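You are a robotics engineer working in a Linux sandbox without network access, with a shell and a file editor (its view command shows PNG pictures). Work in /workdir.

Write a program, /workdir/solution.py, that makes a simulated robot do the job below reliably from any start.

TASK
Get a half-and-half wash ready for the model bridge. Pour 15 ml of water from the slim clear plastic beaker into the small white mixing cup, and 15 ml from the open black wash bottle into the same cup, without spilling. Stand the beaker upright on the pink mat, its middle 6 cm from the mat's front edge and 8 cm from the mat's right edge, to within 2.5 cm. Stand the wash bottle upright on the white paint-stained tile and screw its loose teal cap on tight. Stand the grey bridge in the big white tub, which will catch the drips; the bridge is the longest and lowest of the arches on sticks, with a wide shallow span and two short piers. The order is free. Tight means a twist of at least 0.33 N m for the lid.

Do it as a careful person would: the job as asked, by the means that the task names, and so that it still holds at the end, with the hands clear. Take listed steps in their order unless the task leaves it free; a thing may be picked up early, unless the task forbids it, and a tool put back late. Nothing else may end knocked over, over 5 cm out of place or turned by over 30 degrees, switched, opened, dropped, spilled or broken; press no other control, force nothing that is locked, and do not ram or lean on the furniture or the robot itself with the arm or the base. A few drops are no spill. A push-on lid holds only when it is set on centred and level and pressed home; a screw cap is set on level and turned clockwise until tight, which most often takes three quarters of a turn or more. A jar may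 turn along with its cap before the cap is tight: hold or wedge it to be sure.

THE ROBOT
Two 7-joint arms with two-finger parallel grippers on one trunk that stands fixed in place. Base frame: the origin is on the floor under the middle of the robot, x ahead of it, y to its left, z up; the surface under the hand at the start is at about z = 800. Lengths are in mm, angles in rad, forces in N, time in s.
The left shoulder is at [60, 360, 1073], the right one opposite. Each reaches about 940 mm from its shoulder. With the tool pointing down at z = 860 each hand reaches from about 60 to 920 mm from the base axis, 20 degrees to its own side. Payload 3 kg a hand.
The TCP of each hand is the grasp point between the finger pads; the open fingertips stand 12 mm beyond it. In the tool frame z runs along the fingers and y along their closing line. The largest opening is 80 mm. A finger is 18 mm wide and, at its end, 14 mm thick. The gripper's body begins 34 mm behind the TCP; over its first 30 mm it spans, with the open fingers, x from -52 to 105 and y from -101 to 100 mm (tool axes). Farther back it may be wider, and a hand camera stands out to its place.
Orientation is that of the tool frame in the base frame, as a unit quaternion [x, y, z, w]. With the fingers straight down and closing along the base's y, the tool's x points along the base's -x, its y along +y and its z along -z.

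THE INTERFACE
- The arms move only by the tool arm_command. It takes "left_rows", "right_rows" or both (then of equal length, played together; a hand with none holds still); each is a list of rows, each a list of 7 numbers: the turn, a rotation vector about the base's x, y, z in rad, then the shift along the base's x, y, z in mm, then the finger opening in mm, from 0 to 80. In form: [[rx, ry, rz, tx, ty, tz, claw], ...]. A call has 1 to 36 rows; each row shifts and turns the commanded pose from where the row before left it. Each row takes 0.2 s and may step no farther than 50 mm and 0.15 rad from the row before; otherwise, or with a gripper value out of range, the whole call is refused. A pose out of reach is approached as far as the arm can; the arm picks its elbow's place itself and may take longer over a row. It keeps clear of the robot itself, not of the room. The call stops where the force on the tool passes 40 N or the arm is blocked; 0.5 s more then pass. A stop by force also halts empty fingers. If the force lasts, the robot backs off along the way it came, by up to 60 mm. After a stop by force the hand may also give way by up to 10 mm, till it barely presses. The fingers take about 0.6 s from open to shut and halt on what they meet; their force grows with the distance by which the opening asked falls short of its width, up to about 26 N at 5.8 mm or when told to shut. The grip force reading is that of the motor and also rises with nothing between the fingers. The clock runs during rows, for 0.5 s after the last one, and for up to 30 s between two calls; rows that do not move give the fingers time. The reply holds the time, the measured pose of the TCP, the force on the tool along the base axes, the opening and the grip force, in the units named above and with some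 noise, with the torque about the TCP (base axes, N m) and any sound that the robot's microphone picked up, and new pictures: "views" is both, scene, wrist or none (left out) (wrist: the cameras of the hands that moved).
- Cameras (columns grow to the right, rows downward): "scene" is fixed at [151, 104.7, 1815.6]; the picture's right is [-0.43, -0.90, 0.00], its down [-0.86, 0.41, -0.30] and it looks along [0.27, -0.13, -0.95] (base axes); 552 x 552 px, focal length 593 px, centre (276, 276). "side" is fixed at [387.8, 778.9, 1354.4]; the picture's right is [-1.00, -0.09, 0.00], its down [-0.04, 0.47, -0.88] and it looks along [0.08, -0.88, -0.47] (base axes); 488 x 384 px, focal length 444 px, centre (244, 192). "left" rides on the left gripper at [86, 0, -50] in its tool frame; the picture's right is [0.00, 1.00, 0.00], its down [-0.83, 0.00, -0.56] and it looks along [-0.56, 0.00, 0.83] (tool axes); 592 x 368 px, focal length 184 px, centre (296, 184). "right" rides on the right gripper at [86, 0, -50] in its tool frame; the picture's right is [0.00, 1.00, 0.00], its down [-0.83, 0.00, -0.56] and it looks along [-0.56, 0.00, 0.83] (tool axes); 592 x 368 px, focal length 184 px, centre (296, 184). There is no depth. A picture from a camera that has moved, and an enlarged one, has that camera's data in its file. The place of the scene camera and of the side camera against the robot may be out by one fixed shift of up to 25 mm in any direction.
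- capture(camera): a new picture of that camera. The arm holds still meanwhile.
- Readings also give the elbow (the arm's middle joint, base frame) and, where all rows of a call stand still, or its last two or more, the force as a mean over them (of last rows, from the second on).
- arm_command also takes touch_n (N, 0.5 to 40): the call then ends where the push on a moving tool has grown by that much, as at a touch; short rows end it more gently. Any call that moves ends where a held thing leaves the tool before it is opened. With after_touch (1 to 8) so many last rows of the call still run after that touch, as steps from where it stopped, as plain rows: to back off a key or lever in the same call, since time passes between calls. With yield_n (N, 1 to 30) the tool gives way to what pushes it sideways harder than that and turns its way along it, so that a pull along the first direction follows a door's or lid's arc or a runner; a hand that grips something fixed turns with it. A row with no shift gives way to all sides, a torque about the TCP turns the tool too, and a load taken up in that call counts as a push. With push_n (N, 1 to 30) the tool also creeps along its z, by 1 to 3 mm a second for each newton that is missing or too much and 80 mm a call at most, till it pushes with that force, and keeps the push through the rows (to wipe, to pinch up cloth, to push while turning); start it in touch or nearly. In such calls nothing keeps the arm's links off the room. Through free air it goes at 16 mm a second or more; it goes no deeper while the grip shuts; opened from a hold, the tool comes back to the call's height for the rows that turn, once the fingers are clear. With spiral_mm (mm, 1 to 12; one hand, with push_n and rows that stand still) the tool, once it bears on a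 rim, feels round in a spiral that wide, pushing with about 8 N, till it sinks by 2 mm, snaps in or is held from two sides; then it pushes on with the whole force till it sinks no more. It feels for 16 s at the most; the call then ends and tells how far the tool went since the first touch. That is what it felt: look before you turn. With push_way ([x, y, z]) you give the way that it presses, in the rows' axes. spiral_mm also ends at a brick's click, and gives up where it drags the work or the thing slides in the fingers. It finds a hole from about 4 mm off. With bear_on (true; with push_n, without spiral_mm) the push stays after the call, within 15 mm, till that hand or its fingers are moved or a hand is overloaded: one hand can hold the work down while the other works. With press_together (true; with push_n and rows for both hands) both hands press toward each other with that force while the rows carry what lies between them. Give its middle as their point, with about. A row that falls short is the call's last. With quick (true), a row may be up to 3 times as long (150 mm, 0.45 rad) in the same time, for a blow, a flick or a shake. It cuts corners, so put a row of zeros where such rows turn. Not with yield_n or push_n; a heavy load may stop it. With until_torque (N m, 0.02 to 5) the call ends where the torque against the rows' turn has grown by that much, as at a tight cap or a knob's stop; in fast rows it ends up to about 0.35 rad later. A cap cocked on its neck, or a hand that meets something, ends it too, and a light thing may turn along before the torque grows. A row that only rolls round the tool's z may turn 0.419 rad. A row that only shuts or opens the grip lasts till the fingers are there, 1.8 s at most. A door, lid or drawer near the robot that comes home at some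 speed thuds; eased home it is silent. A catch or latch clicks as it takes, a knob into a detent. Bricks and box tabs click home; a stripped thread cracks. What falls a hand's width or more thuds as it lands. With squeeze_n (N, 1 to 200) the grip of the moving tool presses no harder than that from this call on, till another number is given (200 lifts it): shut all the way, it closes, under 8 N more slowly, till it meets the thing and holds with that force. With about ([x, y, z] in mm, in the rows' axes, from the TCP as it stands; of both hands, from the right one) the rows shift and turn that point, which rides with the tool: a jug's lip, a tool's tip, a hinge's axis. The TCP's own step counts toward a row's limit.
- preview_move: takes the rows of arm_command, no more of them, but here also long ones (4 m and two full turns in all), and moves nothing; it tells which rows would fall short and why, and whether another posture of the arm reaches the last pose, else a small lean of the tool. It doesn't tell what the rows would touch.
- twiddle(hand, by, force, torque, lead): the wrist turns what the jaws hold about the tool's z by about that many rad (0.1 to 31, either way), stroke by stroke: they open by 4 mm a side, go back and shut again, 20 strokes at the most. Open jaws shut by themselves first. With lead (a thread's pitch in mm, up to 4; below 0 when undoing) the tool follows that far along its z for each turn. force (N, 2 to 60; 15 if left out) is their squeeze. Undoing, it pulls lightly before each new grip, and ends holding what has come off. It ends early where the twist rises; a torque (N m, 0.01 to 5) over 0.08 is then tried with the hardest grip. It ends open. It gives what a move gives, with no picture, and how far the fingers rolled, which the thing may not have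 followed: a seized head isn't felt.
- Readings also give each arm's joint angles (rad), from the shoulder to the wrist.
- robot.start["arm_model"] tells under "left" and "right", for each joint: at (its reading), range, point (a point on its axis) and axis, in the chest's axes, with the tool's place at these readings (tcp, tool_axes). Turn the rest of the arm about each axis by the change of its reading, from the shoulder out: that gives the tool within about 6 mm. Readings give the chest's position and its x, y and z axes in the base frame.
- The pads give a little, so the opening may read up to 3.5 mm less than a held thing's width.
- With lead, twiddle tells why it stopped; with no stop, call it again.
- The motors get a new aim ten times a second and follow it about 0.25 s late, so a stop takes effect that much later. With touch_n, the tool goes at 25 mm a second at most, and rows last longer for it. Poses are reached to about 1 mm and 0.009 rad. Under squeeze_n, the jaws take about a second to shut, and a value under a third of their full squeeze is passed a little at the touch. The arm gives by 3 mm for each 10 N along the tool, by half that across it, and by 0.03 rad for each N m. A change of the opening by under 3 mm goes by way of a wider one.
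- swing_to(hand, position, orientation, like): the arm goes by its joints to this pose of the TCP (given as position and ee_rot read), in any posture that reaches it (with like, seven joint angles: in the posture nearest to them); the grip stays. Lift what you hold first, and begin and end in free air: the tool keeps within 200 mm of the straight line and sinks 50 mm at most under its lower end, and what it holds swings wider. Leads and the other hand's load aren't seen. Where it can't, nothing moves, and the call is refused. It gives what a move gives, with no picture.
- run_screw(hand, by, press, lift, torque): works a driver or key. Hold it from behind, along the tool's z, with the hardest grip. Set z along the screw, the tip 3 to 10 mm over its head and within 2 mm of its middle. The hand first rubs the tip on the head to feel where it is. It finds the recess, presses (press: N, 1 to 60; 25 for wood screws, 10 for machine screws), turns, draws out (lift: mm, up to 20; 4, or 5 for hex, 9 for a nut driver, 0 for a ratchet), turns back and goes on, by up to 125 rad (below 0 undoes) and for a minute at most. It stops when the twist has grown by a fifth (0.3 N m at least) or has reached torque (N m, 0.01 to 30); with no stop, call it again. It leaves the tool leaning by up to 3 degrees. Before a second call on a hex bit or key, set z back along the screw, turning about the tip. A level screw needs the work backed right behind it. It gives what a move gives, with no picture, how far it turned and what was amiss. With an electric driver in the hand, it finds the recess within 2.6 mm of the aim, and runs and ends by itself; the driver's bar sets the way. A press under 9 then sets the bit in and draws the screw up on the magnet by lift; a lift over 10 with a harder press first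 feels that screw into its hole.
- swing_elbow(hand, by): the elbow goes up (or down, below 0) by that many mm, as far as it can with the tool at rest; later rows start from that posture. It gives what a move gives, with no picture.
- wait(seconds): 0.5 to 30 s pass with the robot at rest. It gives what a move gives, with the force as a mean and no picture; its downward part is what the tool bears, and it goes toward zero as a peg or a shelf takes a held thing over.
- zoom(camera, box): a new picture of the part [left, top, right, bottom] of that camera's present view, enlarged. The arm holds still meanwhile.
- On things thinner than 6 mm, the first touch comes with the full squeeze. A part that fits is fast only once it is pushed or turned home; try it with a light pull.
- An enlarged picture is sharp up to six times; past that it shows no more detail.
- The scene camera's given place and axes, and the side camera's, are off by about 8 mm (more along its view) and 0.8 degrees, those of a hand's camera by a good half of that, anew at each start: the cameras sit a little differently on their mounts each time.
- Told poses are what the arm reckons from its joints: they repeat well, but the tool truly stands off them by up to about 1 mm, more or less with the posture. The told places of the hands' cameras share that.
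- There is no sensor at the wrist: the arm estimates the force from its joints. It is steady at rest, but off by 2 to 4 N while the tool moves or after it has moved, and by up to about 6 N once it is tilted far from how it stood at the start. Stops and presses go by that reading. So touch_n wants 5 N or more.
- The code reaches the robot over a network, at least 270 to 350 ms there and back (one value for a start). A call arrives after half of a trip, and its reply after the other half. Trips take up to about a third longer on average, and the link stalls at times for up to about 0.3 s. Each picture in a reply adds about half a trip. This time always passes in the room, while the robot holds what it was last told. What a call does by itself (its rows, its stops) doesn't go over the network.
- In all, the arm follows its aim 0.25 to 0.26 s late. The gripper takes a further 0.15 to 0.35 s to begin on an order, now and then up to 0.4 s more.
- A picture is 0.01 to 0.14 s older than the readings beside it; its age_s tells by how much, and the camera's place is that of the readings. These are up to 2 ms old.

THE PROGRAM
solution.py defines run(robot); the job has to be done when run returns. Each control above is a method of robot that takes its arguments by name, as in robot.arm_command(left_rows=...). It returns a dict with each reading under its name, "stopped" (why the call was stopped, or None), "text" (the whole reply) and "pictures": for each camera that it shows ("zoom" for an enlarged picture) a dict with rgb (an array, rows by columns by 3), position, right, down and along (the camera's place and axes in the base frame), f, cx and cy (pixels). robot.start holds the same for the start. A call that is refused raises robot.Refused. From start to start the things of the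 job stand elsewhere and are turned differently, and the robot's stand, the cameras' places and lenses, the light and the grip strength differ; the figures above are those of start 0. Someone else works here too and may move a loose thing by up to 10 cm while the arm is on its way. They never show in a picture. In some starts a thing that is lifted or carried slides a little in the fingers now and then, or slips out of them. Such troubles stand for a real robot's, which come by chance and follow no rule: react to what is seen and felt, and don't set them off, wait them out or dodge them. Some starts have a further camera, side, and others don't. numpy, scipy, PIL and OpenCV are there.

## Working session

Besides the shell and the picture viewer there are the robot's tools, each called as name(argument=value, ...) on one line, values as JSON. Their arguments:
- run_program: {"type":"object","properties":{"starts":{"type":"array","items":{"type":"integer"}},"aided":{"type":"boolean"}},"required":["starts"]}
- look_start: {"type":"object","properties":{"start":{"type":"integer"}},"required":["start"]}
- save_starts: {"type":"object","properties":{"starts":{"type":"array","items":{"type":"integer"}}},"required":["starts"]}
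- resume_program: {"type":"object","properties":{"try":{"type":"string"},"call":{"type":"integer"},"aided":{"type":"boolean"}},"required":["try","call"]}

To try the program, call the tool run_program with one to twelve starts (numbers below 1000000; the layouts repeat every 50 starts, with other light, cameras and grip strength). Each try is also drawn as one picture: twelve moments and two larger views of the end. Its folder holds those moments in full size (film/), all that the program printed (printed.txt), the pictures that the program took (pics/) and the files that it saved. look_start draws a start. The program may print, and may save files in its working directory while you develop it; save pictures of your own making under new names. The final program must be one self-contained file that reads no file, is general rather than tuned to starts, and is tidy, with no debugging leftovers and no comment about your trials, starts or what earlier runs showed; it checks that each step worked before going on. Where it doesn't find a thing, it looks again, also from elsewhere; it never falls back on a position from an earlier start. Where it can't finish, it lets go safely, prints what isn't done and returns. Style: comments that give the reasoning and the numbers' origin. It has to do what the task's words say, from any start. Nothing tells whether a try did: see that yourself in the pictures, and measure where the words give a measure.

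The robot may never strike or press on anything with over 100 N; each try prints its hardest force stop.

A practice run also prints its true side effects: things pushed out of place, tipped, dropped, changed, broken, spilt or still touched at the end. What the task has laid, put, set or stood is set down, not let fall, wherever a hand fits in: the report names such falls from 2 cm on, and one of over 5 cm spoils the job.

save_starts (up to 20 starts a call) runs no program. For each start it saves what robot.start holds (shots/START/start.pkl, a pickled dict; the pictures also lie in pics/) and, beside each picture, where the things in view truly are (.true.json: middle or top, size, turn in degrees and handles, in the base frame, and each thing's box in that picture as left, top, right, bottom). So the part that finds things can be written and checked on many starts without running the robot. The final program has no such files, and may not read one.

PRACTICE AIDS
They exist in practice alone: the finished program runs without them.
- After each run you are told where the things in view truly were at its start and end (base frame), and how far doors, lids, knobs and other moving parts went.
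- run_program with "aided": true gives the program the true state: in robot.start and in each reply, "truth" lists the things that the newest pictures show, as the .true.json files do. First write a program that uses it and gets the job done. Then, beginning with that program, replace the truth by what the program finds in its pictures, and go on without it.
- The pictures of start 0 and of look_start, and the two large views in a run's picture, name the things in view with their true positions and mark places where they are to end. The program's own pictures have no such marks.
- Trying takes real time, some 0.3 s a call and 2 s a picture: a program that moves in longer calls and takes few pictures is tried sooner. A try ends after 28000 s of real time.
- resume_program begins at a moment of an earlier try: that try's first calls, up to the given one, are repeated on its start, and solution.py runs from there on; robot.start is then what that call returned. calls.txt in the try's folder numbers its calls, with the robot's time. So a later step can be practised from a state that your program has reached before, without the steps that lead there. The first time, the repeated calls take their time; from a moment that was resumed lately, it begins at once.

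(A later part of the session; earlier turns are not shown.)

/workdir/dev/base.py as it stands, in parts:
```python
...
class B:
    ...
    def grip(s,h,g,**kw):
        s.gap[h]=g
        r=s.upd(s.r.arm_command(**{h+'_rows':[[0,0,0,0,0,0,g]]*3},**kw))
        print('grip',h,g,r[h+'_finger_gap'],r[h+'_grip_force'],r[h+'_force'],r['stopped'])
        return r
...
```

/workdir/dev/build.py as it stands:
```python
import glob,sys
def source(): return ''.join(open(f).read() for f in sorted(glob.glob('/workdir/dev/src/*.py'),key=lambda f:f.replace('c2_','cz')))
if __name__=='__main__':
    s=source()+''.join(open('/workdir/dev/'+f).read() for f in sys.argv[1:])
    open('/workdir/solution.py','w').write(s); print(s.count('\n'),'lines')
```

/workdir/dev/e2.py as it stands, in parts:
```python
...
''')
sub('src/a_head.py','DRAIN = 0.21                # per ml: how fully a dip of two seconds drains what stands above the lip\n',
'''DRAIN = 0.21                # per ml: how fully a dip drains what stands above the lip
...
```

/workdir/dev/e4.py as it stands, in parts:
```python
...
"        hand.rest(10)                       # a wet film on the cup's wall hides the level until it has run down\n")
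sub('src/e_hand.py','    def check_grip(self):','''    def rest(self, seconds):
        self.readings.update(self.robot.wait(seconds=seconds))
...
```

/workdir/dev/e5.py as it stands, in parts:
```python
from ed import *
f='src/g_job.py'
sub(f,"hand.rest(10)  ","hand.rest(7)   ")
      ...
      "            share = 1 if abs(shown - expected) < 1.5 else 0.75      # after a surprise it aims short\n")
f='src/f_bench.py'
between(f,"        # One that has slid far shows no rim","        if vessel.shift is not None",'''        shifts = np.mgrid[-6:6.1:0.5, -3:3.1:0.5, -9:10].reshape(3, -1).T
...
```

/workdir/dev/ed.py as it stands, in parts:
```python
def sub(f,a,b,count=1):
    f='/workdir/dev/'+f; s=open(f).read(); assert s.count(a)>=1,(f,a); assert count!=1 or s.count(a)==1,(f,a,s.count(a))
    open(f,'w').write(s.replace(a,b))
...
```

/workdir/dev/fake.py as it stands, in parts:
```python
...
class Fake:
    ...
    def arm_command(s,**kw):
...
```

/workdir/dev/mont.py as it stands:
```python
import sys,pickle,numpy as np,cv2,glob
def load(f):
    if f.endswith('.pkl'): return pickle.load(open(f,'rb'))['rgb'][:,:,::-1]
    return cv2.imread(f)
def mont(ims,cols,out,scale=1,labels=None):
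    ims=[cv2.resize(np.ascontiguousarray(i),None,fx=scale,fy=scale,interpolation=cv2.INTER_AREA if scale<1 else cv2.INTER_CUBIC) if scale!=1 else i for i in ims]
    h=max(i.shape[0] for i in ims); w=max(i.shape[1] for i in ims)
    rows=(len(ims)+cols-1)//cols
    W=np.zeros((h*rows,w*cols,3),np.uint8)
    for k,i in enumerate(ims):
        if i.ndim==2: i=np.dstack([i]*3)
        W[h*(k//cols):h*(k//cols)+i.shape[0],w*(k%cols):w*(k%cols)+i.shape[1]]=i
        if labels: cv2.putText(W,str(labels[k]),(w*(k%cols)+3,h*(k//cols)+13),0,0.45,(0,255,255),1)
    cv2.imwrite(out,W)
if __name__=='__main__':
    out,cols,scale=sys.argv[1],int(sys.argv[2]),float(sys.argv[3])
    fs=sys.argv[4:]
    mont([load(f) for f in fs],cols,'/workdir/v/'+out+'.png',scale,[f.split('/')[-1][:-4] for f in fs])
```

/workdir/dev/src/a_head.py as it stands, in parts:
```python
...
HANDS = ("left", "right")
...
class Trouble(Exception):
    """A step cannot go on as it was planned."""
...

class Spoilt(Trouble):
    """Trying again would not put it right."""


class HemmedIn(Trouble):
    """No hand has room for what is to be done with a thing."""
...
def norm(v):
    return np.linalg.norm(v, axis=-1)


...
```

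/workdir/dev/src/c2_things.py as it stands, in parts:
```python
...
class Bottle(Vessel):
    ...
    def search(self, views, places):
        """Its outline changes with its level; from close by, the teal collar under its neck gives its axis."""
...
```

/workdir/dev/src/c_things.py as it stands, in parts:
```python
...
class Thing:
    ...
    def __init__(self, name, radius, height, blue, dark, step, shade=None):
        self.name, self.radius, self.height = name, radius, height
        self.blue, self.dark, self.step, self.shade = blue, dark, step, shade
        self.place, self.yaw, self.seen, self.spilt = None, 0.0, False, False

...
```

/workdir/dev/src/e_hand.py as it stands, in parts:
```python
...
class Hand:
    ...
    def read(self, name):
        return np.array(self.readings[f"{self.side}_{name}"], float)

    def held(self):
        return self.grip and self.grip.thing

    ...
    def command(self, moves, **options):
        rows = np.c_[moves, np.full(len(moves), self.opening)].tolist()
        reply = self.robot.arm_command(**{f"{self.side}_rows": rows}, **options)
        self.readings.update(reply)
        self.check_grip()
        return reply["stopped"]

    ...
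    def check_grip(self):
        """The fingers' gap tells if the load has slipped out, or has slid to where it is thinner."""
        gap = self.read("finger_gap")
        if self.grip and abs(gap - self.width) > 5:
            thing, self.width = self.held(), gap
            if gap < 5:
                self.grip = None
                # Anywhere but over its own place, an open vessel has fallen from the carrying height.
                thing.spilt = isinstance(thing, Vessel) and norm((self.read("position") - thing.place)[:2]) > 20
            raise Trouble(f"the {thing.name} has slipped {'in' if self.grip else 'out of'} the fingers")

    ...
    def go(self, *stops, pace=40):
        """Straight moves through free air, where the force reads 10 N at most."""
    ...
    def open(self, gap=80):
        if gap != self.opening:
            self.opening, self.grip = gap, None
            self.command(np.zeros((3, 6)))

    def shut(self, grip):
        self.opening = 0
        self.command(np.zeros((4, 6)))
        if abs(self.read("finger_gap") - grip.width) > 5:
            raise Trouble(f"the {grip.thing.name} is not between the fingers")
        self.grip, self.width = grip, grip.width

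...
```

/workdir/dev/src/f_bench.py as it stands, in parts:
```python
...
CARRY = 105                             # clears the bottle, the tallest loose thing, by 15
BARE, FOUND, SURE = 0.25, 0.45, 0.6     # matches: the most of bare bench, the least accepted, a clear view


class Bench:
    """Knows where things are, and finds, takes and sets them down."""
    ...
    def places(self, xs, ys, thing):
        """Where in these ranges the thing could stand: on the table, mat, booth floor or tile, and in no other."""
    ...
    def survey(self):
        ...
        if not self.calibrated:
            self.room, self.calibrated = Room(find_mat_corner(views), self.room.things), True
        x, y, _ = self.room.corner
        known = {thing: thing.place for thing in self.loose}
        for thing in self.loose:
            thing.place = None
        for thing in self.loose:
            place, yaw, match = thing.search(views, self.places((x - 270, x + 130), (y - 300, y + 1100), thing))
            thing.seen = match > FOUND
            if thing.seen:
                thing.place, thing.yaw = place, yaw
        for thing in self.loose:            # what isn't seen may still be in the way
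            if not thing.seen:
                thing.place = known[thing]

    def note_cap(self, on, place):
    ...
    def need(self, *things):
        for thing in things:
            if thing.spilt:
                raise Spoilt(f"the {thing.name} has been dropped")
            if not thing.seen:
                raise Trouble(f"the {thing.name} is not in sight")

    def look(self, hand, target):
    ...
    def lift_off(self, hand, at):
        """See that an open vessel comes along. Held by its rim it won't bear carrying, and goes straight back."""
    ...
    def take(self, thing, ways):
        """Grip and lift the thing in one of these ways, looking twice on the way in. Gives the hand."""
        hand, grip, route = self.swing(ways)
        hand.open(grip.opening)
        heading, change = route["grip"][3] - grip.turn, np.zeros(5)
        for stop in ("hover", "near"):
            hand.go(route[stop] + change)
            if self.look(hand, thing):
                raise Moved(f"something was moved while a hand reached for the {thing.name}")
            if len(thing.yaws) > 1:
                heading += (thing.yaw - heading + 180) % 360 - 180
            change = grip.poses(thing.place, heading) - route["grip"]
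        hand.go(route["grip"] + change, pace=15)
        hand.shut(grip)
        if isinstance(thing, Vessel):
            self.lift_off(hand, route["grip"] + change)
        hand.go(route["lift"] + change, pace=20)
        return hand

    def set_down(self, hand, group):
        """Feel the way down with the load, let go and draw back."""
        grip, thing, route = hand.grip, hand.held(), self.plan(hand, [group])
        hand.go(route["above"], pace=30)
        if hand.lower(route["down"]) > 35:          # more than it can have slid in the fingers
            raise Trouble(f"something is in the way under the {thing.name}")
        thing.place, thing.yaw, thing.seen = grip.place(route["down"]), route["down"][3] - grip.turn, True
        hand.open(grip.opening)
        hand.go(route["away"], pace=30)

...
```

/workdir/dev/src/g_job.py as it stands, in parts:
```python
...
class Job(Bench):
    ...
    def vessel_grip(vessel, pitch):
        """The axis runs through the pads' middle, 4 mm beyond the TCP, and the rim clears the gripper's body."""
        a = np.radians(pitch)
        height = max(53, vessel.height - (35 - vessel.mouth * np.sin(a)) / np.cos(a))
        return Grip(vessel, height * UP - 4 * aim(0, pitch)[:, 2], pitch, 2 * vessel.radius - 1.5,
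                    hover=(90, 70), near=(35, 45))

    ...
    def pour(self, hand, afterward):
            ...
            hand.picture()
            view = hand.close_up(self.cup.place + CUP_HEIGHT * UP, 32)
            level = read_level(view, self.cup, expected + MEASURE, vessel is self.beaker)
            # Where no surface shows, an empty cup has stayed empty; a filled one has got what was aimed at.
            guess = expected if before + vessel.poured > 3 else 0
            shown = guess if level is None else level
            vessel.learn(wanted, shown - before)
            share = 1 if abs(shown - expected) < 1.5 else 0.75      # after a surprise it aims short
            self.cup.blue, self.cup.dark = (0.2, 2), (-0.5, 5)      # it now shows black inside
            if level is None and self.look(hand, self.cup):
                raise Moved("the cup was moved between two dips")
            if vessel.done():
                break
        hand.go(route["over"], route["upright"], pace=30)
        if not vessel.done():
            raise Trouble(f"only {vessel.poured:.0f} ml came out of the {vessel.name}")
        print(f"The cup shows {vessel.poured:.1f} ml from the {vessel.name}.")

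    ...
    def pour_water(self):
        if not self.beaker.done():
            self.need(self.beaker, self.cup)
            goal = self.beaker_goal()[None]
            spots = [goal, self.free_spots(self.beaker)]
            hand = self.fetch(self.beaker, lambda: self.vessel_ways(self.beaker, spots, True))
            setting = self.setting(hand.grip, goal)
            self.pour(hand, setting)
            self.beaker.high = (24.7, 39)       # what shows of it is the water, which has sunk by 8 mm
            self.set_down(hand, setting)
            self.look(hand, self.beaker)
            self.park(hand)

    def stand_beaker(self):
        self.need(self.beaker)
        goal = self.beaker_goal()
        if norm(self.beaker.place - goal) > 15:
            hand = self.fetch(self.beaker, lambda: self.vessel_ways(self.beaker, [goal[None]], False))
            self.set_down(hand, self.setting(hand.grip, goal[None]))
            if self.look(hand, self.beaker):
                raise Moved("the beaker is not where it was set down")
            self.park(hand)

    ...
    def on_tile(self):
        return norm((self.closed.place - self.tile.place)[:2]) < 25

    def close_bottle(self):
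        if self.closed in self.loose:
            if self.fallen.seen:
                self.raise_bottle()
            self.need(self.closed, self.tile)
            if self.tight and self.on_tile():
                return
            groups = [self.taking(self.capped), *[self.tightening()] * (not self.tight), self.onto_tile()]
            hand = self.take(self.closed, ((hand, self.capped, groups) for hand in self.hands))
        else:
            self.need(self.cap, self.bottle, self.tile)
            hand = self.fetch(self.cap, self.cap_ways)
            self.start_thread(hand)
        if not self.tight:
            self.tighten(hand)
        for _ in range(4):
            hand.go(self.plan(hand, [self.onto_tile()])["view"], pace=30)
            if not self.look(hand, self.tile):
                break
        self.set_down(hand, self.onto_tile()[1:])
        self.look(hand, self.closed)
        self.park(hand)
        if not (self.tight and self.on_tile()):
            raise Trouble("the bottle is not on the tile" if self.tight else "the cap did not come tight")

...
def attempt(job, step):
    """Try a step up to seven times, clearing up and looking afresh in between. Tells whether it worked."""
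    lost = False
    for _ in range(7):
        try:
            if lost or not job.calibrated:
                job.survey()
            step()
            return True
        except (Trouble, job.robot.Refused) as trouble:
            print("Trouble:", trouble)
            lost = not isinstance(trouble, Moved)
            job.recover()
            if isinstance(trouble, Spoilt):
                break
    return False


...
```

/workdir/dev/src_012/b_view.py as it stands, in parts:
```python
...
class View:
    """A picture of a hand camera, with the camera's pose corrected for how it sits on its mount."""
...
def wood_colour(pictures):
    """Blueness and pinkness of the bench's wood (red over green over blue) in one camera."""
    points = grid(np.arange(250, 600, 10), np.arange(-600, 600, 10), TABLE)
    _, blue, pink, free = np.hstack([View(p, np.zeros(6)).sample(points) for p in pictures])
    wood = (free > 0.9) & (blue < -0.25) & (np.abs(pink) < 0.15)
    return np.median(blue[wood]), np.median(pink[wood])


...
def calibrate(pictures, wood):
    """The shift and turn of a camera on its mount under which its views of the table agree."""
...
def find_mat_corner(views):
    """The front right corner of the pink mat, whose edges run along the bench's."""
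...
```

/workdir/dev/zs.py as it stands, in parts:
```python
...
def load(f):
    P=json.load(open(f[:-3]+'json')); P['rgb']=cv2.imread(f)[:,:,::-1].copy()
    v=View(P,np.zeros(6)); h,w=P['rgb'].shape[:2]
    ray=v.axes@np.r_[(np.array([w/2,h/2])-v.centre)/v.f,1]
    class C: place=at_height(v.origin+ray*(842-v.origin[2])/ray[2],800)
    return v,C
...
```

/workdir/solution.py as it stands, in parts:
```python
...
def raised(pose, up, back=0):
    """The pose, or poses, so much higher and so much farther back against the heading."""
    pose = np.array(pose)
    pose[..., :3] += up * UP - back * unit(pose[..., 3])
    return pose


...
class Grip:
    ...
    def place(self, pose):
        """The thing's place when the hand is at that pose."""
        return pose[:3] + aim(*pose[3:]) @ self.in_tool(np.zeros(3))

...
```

```bash
cd /workdir/dev; grep "search beaker \(8\|9\|10\) " ../runs/0[345]*/log.txt | awk '{for(i=1;i<=NF;i++) if($i=="err" && $(i-1)<0.7) print}' | cut -c9-130; cat ../runs/041_start224/printed.txt | cut -c1-160 | head -14; grep -h "BEAKER" ../runs/0*/log.txt | grep -o "BEAKER.*" | grep "/\(8\|9\)[0-9]" | head -5; cat > sv.py <<'E'
from zs import *
def survey_like(run):
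    F=[f for f in sorted(glob.glob('../runs/%s/pics/*.png'%run)) if f.endswith(('left.png','right.png'))]
    Ps=[]
    for f in F:
        P=json.load(open(f[:-3]+'json')); P['rgb']=cv2.imread(f)[:,:,::-1].copy(); P['side']=f.split('_')[-1][:-4]; P['n']=f.split('/')[-1][:3]; Ps.append(P)
    cal={}
    for s in HANDS:
        p=[P for P in Ps if P['side']==s]; p=p[:1]+p[2:6]; w=wood_colour(p); cal[s]=(calibrate(p,w),w)
    V=[View(P,*cal[P['side']]) for P in Ps]
    S=[i for i in range(len(Ps)-7) if ''.join(P['side'][0] for P in Ps[i:i+8])=='llllrrrr' and all(P['position'][2]>1000 for P in Ps[i:i+8])]
    return Ps,V,S
if __name__=='__main__':
  for run in sys.argv[1:]:
    Ps,V,S=survey_like(run)
    class R: start=pickle.load(open(glob.glob('../shots/*/start.pkl')[0],'rb'))
    B=Bench(R); B.room=type('r',(),{'corner':find_mat_corner(V[S[0]:S[0]+8])}); x,y,_=B.room.corner
    for i in S[:5]:
        for t in B.loose: t.place=None
        o=[]
        for t in B.loose:
            p,yw,m=t.search(V[i:i+8],B.places((x-270,x+130),(y-300,y+1100),t))
            if m>FOUND: t.place=p
            o.append('%s %s %.2f'%(t.name,p is not None and np.int32(p[:2]),m))
        print(run,Ps[i]['n'],*o[3:])
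E
python3 sv.py 052_start255 041_start224
```

```text
035_start209/log.txt:    search beaker 8 33219 [ 419.6 -282.8  800. ] 0 0.58 err [-2.4 12.2]
035_start209/log.txt:    search beaker 8 33217 [ 421.4 -309.9  800. ] 0 0.62 err [  2.4 -14.9]
035_start209/log.txt:    search beaker 8 33215 [ 420.7 -306.9  800. ] 0 0.56 err [  2.7 -12.9]
035_start209/log.txt:    search beaker 8 33215 [ 395.2 -295.6  800. ] 0 0.45 err [ -4.8 -12.6]
035_start209/log.txt:    search beaker 8 33218 [ 400.3 -297.2  800. ] 0 0.66 err [ -2.7 -14.2]
035_start209/log.txt:    search beaker 8 33217 [ 395.  -295.9  800. ] 0 0.52 err [ -4.  -13.9]
035_start209/log.txt:    search beaker 8 33217 [ 394.1 -294.7  800. ] 0 0.47 err [ -3.9 -12.7]
035_start209/log.txt:    search beaker 8 33220 [ 394.1 -295.7  800. ] 0 0.65 err [ -1.9 -14.7]
035_start209/log.txt:    search beaker 8 33215 [ 405.  -241.5  800. ] 0 0.53 err [9.  9.5]
035_start209/log.txt:    search beaker 8 33216 [ 398.1 -237.   800. ] 0 0.52 err [9.1 8. ]
035_start209/log.txt:    search beaker 8 33215 [ 377.4 -258.5  800. ] 0 0.56 err [-11.6 -10.5]
035_start209/log.txt:    search beaker 8 33215 [ 429.3 -218.5  800. ] 0 0.58 err [7.3 9.5]
The cup shows 15.2 ml from the bottle.
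Trouble: the beaker has slipped out of the fingers
The cup shows 16.5 ml from the beaker.
The cap is tight at 0.23 N m.
BEAKER[ 422 -295  826]14.0/87
BEAKER[ 416 -296  825]14.0/87
BEAKER[ 419 -295  826]14.0/87
BEAKER[ 417 -295  826]15.0/86
BEAKER[ 417 -295  825]15.0/87
052_start255 008 bottle [530 191] 0.87 cup [ 415 -283] 0.94 beaker [393 -92] 0.95
052_start255 054 bottle [ 628 -102] 0.33 cup [ 415 -282] 0.97 beaker [393 -92] 0.80
041_start224 008 bottle [347  32] 0.96 cup [424 -34] 0.96 beaker [ 427 -159] 1.00
041_start224 089 bottle [327  43] 0.91 cup [424 -34] 0.63 beaker [ 444 -141] 0.96
```

```bash
cd /workdir/dev; cat ../runs/04[1-9]*/printed.txt ../runs/05[02]*/printed.txt | grep -o "Trouble: .*" | sort | uniq -c | sort -rn; grep "search beaker \(8\|9\|10\) " ../runs/0[345]*/log.txt | grep " 802" | sed 's/.*\] [0-9]* \([0-9.]*\) err.*/\1/' | sort -n | tr '\n' ' '; echo; cat ed.py; grep -l "cap has slipped out" ../runs/*/printed.txt
```

```text
      7 Trouble: the beaker is not in sight
      7 Trouble: the beaker has slipped out of the fingers
      6 Trouble: the bottle is not in sight
      5 Trouble: the bridge is not in sight
      4 Trouble: the bridge has slipped out of the fingers
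      3 Trouble: the cap has slid in the fingers
      2 Trouble: the bottle has slipped out of the fingers
      2 Trouble: the bottle has slipped in the fingers
      2 Trouble: the bottle has been dropped
      1 Trouble: the tub is not in sight
      1 Trouble: the tile is not where it was
      1 Trouble: the right hand met something on its way
      1 Trouble: the left hand met something on its way
      1 Trouble: the left hand did not get where it was sent
      1 Trouble: the cup is not where it was
      1 Trouble: the bottle is not on the tile
      1 Trouble: something was moved while a hand reached for the cap
0.79 0.93 0.95 0.97 0.97 0.97 
def sub(f,a,b,count=1):
    f='/workdir/dev/'+f; s=open(f).read(); assert s.count(a)>=1,(f,a); assert count!=1 or s.count(a)==1,(f,a,s.count(a))
    open(f,'w').write(s.replace(a,b))
def between(f,a,b,new):
    f='/workdir/dev/'+f; s=open(f).read(); i=s.index(a); j=s.index(b,i) if b else len(s)
    open(f,'w').write(s[:i]+new+s[j:])
```

```bash
cd /workdir/dev; python3 - <<'E'
from ed import *
sub('src/a_head.py','''class Spoilt(Trouble):
    """Trying again would not put it right."""


''','')
sub('src/c_things.py','self.seen, self.spilt = None','self.seen, self.dropped = None')
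sub('src/e_hand.py','''                self.grip = None
                # Anywhere but over its own place, an open vessel has fallen from the carrying height.
                thing.spilt = isinstance(thing, Vessel) and norm((self.read("position") - thing.place)[:2]) > 20
''','''                self.grip, thing.dropped = None, True
''')
sub('src/f_bench.py','''BARE, FOUND, SURE = 0.25, 0.45, 0.6     # matches: the most of bare bench, the least accepted, a clear view
''','''BARE, FOUND, SURE = 0.25, 0.45, 0.6     # matches: the most of bare bench, the least accepted, a clear view
UPRIGHT = 0.73                          # a vessel on its side still matches by up to two thirds
''')
sub('src/f_bench.py','''            thing.seen = match > FOUND
''','''            thing.seen = match > (UPRIGHT if thing.dropped and isinstance(thing, Vessel) else FOUND)
''')
sub('src/f_bench.py','''            if thing.spilt:
                raise Spoilt(f"the {thing.name} has been dropped")
            if not thing.seen:
                raise Trouble(f"the {thing.name} is not in sight")
''','''            if not thing.seen:
                raise Trouble(f"the {thing.name} is not {'standing after its fall' if thing.dropped else 'in sight'}")
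''')
sub('src/f_bench.py','''        hand.go(route["grip"] + change, pace=15)
        hand.shut(grip)
        if isinstance(thing, Vessel):
            self.lift_off(hand, route["grip"] + change)
''','''        at = route["grip"] + change
        hand.go(raised(at, 5), pace=15)
        hand.go(at, pace=2)                 # slowly: the fingertips may have only 1 mm to overshoot in
        hand.shut(grip)
        if isinstance(thing, Vessel):
            self.lift_off(hand, at)
''')
sub('src/g_job.py','''            if isinstance(trouble, Spoilt):
                break
''','')
sub('src/g_job.py','''            self.beaker.high = (24.7, 39)       # what shows of it is the water, which has sunk by 8 mm
''','')
sub('src/g_job.py','''(-0.5, 5)      # it now shows black inside
''','''(-0.5, 5)      # it now shows black inside
            self.beaker.high = (25, 47 - self.beaker.poured / 1.9)  # what shows of it is the water, 1.9 ml a mm
''')
E
python3 build.py; diff final_v3.py ../solution.py | grep -c '^[<>]'; awk 'length>120' ../solution.py; python3 -m pyflakes ../solution.py 2>&1 | head
cat > t_drop2.py <<'E'
SKIP=('close_bottle','stand_bridge')
_go=Hand.go; _D=set()
def _g(self,*stops,pace=40):
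    if _sys._getframe(1).f_code.co_name=='set_down' and self.grip and self.held().name not in _D:
        _D.add(self.held().name); _go(self,raised(stops[0],-30,30),pace=pace)
        self.readings.update(self.robot.arm_command(**{self.side+'_rows':[[0,0,0,0,0,0,80]]*2})); print('drop')
        self.command(np.zeros((4,6)))
    _go(self,*stops,pace=pace)
Hand.go=_g
E
python3 build.py wrap.py t_drop2.py
```

```text
1693 lines
27
python3.13: No module named pyflakes
1806 lines
```

run_program(starts=[252,256], aided=true)

```text
start 252: the program ran to its end; ended at 339 s after 134 calls; force stops 0; side effects: water beaker was dropped, not set down; picture: runs/058_start252/film.png
truly, at the start (base frame, mm): water beaker middle [405.0, -203.0, 836.0], turned 138.0 degrees; mixing cup middle [344.0, -345.0, 821.0], turned -110.0 degrees; craft mat middle [850.0, -30.0, 792.0], turned -90.0 degrees; wash bottle middle [375.0, -99.0, 845.0], turned -34.0 degrees; palette tile middle [466.0, 53.0, 803.0], turned -166.0 degrees; low model bridge arch middle [821.0, 109.0, 810.0], turned -104.0 degrees; slop tub middle [424.0, 275.0, 840.0], turned 176.0 degrees; booth fan switch middle [756.0, 92.0, 1181.0], turned to -24.0 degrees (shut -24.0, open 24.0); booth light switch middle [770.0, 38.0, 1181.0], turned to 24.0 degrees (shut -24.0, open 24.0); left-hand brick wing wall middle [782.0, 274.0, 811.0], turned -121.0 degrees; left-hand stone wing wall middle [737.0, 335.0, 811.0], turned -85.0 degrees; right-hand stone wing wall middle [645.0, -82.0, 806.0], turned -88.0 degrees; lid middle [370.0, 120.0, 808.0], turned -90.0 degrees; flat paintbrush middle [705.0, -390.0, 806.0], turned 86.0 degrees; stone tunnel portal middle [928.0, 205.0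, 833.0], turned -92.0 degrees; left-hand brick wing wall middle [645.0, -224.0, 806.0], turned -87.0 degrees
truly, at the end (base frame, mm): water beaker middle [614.0, -430.0, 838.0], turned 40.0 degrees; mixing cup middle [344.0, -345.0, 821.0], turned -110.0 degrees; craft mat middle [850.0, -30.0, 792.0], turned -90.0 degrees; wash bottle middle [324.0, -32.0, 845.0], turned -63.0 degrees; palette tile middle [466.0, 53.0, 803.0], turned -166.0 degrees; low model bridge arch middle [821.0, 109.0, 810.0], turned -104.0 degrees; slop tub middle [424.0, 275.0, 840.0], turned 176.0 degrees; small spray bottle trigger middle [651.0, 800.0, 980.0], turned to -0.0 degrees (shut 0.0, open 20.0); small spray bottle middle [620.0, 800.0, 912.0], turned -180.0 degrees
truly, parts that move: booth fan switch turns from -24 (shut) to 24 (open) degrees: -24 at the start, -24 to -24 on the way, -24 at the end; booth light switch turns from -24 (shut) to 24 (open) degrees: 24 at the start, 24 to 24 on the way, 24 at the end; airbrush trigger slides from 0 (shut) to 4 (open) mm: -0 at the start, -0 to -0 on the way, -0 at the end; small spray bottle trigger turns from 0 (shut) to 20 (open) degrees: -0 at the start, -0 to -0 on the way, -0 at the end
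bo 70.8:5.8>5.9 | bo 75.0:16.3>15.7 | The cup shows 15.7 ml from the bottle.
drop
Trouble: the bottle has slipped out of the fingers
be 50.4:3.8>4.8 | be 54.0:16.3>15.3 | The cup shows 15.3 ml from the beaker.
drop
Trouble: the beaker has slipped out of the fingers

start 256: the program ran to its end; ended at 377 s after 154 calls; force stops 0; side effects: none; picture: runs/058_start256/film.png
truly, at the start (base frame, mm): water beaker middle [442.0, -125.0, 836.0], turned 78.0 degrees; mixing cup middle [379.0, -287.0, 821.0], turned -20.0 degrees; craft mat middle [900.0, 20.0, 792.0], turned -90.0 degrees; wash bottle middle [555.0, -75.0, 845.0], turned -109.0 degrees; palette tile middle [467.0, 88.0, 803.0], turned -92.0 degrees; low model bridge arch middle [871.0, 159.0, 810.0], turned -104.0 degrees; slop tub middle [519.0, 403.0, 840.0], turned 27.0 degrees; booth fan switch middle [806.0, 142.0, 1181.0], turned to -24.0 degrees (shut -24.0, open 24.0); booth light switch middle [820.0, 88.0, 1181.0], turned to 24.0 degrees (shut -24.0, open 24.0); flat paintbrush middle [755.0, -340.0, 806.0], turned 86.0 degrees; left-hand brick wing wall middle [695.0, -174.0, 806.0], turned -87.0 degrees; mixing cup middle [810.0, -390.0, 823.0], turned -70.0 degrees; right-hand brick wing wall middle [690.0, -104.0, 806.0], turned -93.0 degrees; lid middle [420.0, 170.0, 808.0], turned -90.0 degrees; left-hand brick wing wall middle [842.0, -188.0, 806.0], turned -92.0 degrees; right-hand stone wing wall middle [695.0, -32.0, 806.0], turned -88.0 degrees
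truly, at the end (base frame, mm): water beaker middle [661.0, -368.0, 838.0], turned 78.0 degrees; mixing cup middle [379.0, -287.0, 821.0], turned -20.0 degrees; craft mat middle [900.0, 20.0, 792.0], turned -90.0 degrees; wash bottle middle [566.0, -201.0, 845.0], turned -94.0 degrees; palette tile middle [467.0, 88.0, 803.0], turned -92.0 degrees; low model bridge arch middle [871.0, 159.0, 810.0], turned -104.0 degrees; slop tub middle [519.0, 403.0, 840.0], turned 27.0 degrees
truly, parts that move: booth fan switch turns from -24 (shut) to 24 (open) degrees: -24 at the start, -24 to -24 on the way, -24 at the end; booth light switch turns from -24 (shut) to 24 (open) degrees: 24 at the start, 24 to 24 on the way, 24 at the end; airbrush trigger slides from 0 (shut) to 4 (open) mm: -0 at the start, -0 to -0 on the way, -0 at the end; top bench drawer unit drawer slides from 0 (shut) to 475 (open) mm: 0 at the start, 0 to 0 on the way, 0 at the end
bo 70.8:6.2>6.1 | bo 74.9:16.2>15.6 | The cup shows 15.6 ml from the bottle.
drop
Trouble: the bottle has slipped out of the fingers
be 50.4:5.8>5.9 | be 54.6:15.0>15.0 | The cup shows 15.0 ml from the beaker.
drop
Trouble: the beaker has slipped out of the fingers
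```

```bash
cd /workdir/dev; python3 - <<'E'
from ed import *
sub('src/f_bench.py','''                raise Trouble(f"the {thing.name} is not {'standing after its fall' if thing.dropped else 'in sight'}")
''','''                raise Trouble(f"the {thing.name} is not in sight" + " or has fallen over" * thing.dropped)
''')
sub('src/f_bench.py','''        thing.place, thing.yaw, thing.seen = grip.place(route["down"]), route["down"][3] - grip.turn, True
''','''        thing.place, thing.yaw = grip.place(route["down"]), route["down"][3] - grip.turn
        thing.seen, thing.dropped = True, False
''')
sub('src/g_job.py','''        if norm(self.beaker.place - goal) > 15:
''','''        if self.beaker.dropped or norm(self.beaker.place - goal) > 15:
''')
sub('src/g_job.py','''            if self.tight and self.on_tile():
                return
''','''            if self.tight and self.on_tile() and not self.closed.dropped:
                return
''')
sub('src/g_job.py','''        """The axis runs through the pads' middle, 4 mm beyond the TCP, and the rim clears the gripper's body."""
''','''        """The axis runs through the pads' middle, 4 mm beyond the TCP. The gripper's body clears table and rim."""
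''')
E
python3 build.py; awk 'length>120' ../solution.py; python3 -c "import ast;ast.parse(open('../solution.py').read())"; cp ../solution.py final_v4.py; diff final_v3.py final_v4.py | grep '^>'
```

```text
1694 lines
>         self.place, self.yaw, self.seen, self.dropped = None, 0.0, False, False
>                 self.grip, thing.dropped = None, True
> UPRIGHT = 0.73                          # a vessel on its side still matches by up to two thirds
>             thing.seen = match > (UPRIGHT if thing.dropped and isinstance(thing, Vessel) else FOUND)
>                 raise Trouble(f"the {thing.name} is not in sight" + " or has fallen over" * thing.dropped)
>         at = route["grip"] + change
>         hand.go(raised(at, 5), pace=15)
>         hand.go(at, pace=2)                 # slowly: the fingertips may have only 1 mm to overshoot in
>             self.lift_off(hand, at)
>         thing.place, thing.yaw = grip.place(route["down"]), route["down"][3] - grip.turn
>         thing.seen, thing.dropped = True, False
>         """The axis runs through the pads' middle, 4 mm beyond the TCP. The gripper's body clears table and rim."""
>             self.beaker.high = (25, 47 - self.beaker.poured / 1.9)  # what shows of it is the water, 1.9 ml a mm
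>         if self.beaker.dropped or norm(self.beaker.place - goal) > 15:
>             if self.tight and self.on_tile() and not self.closed.dropped:
```

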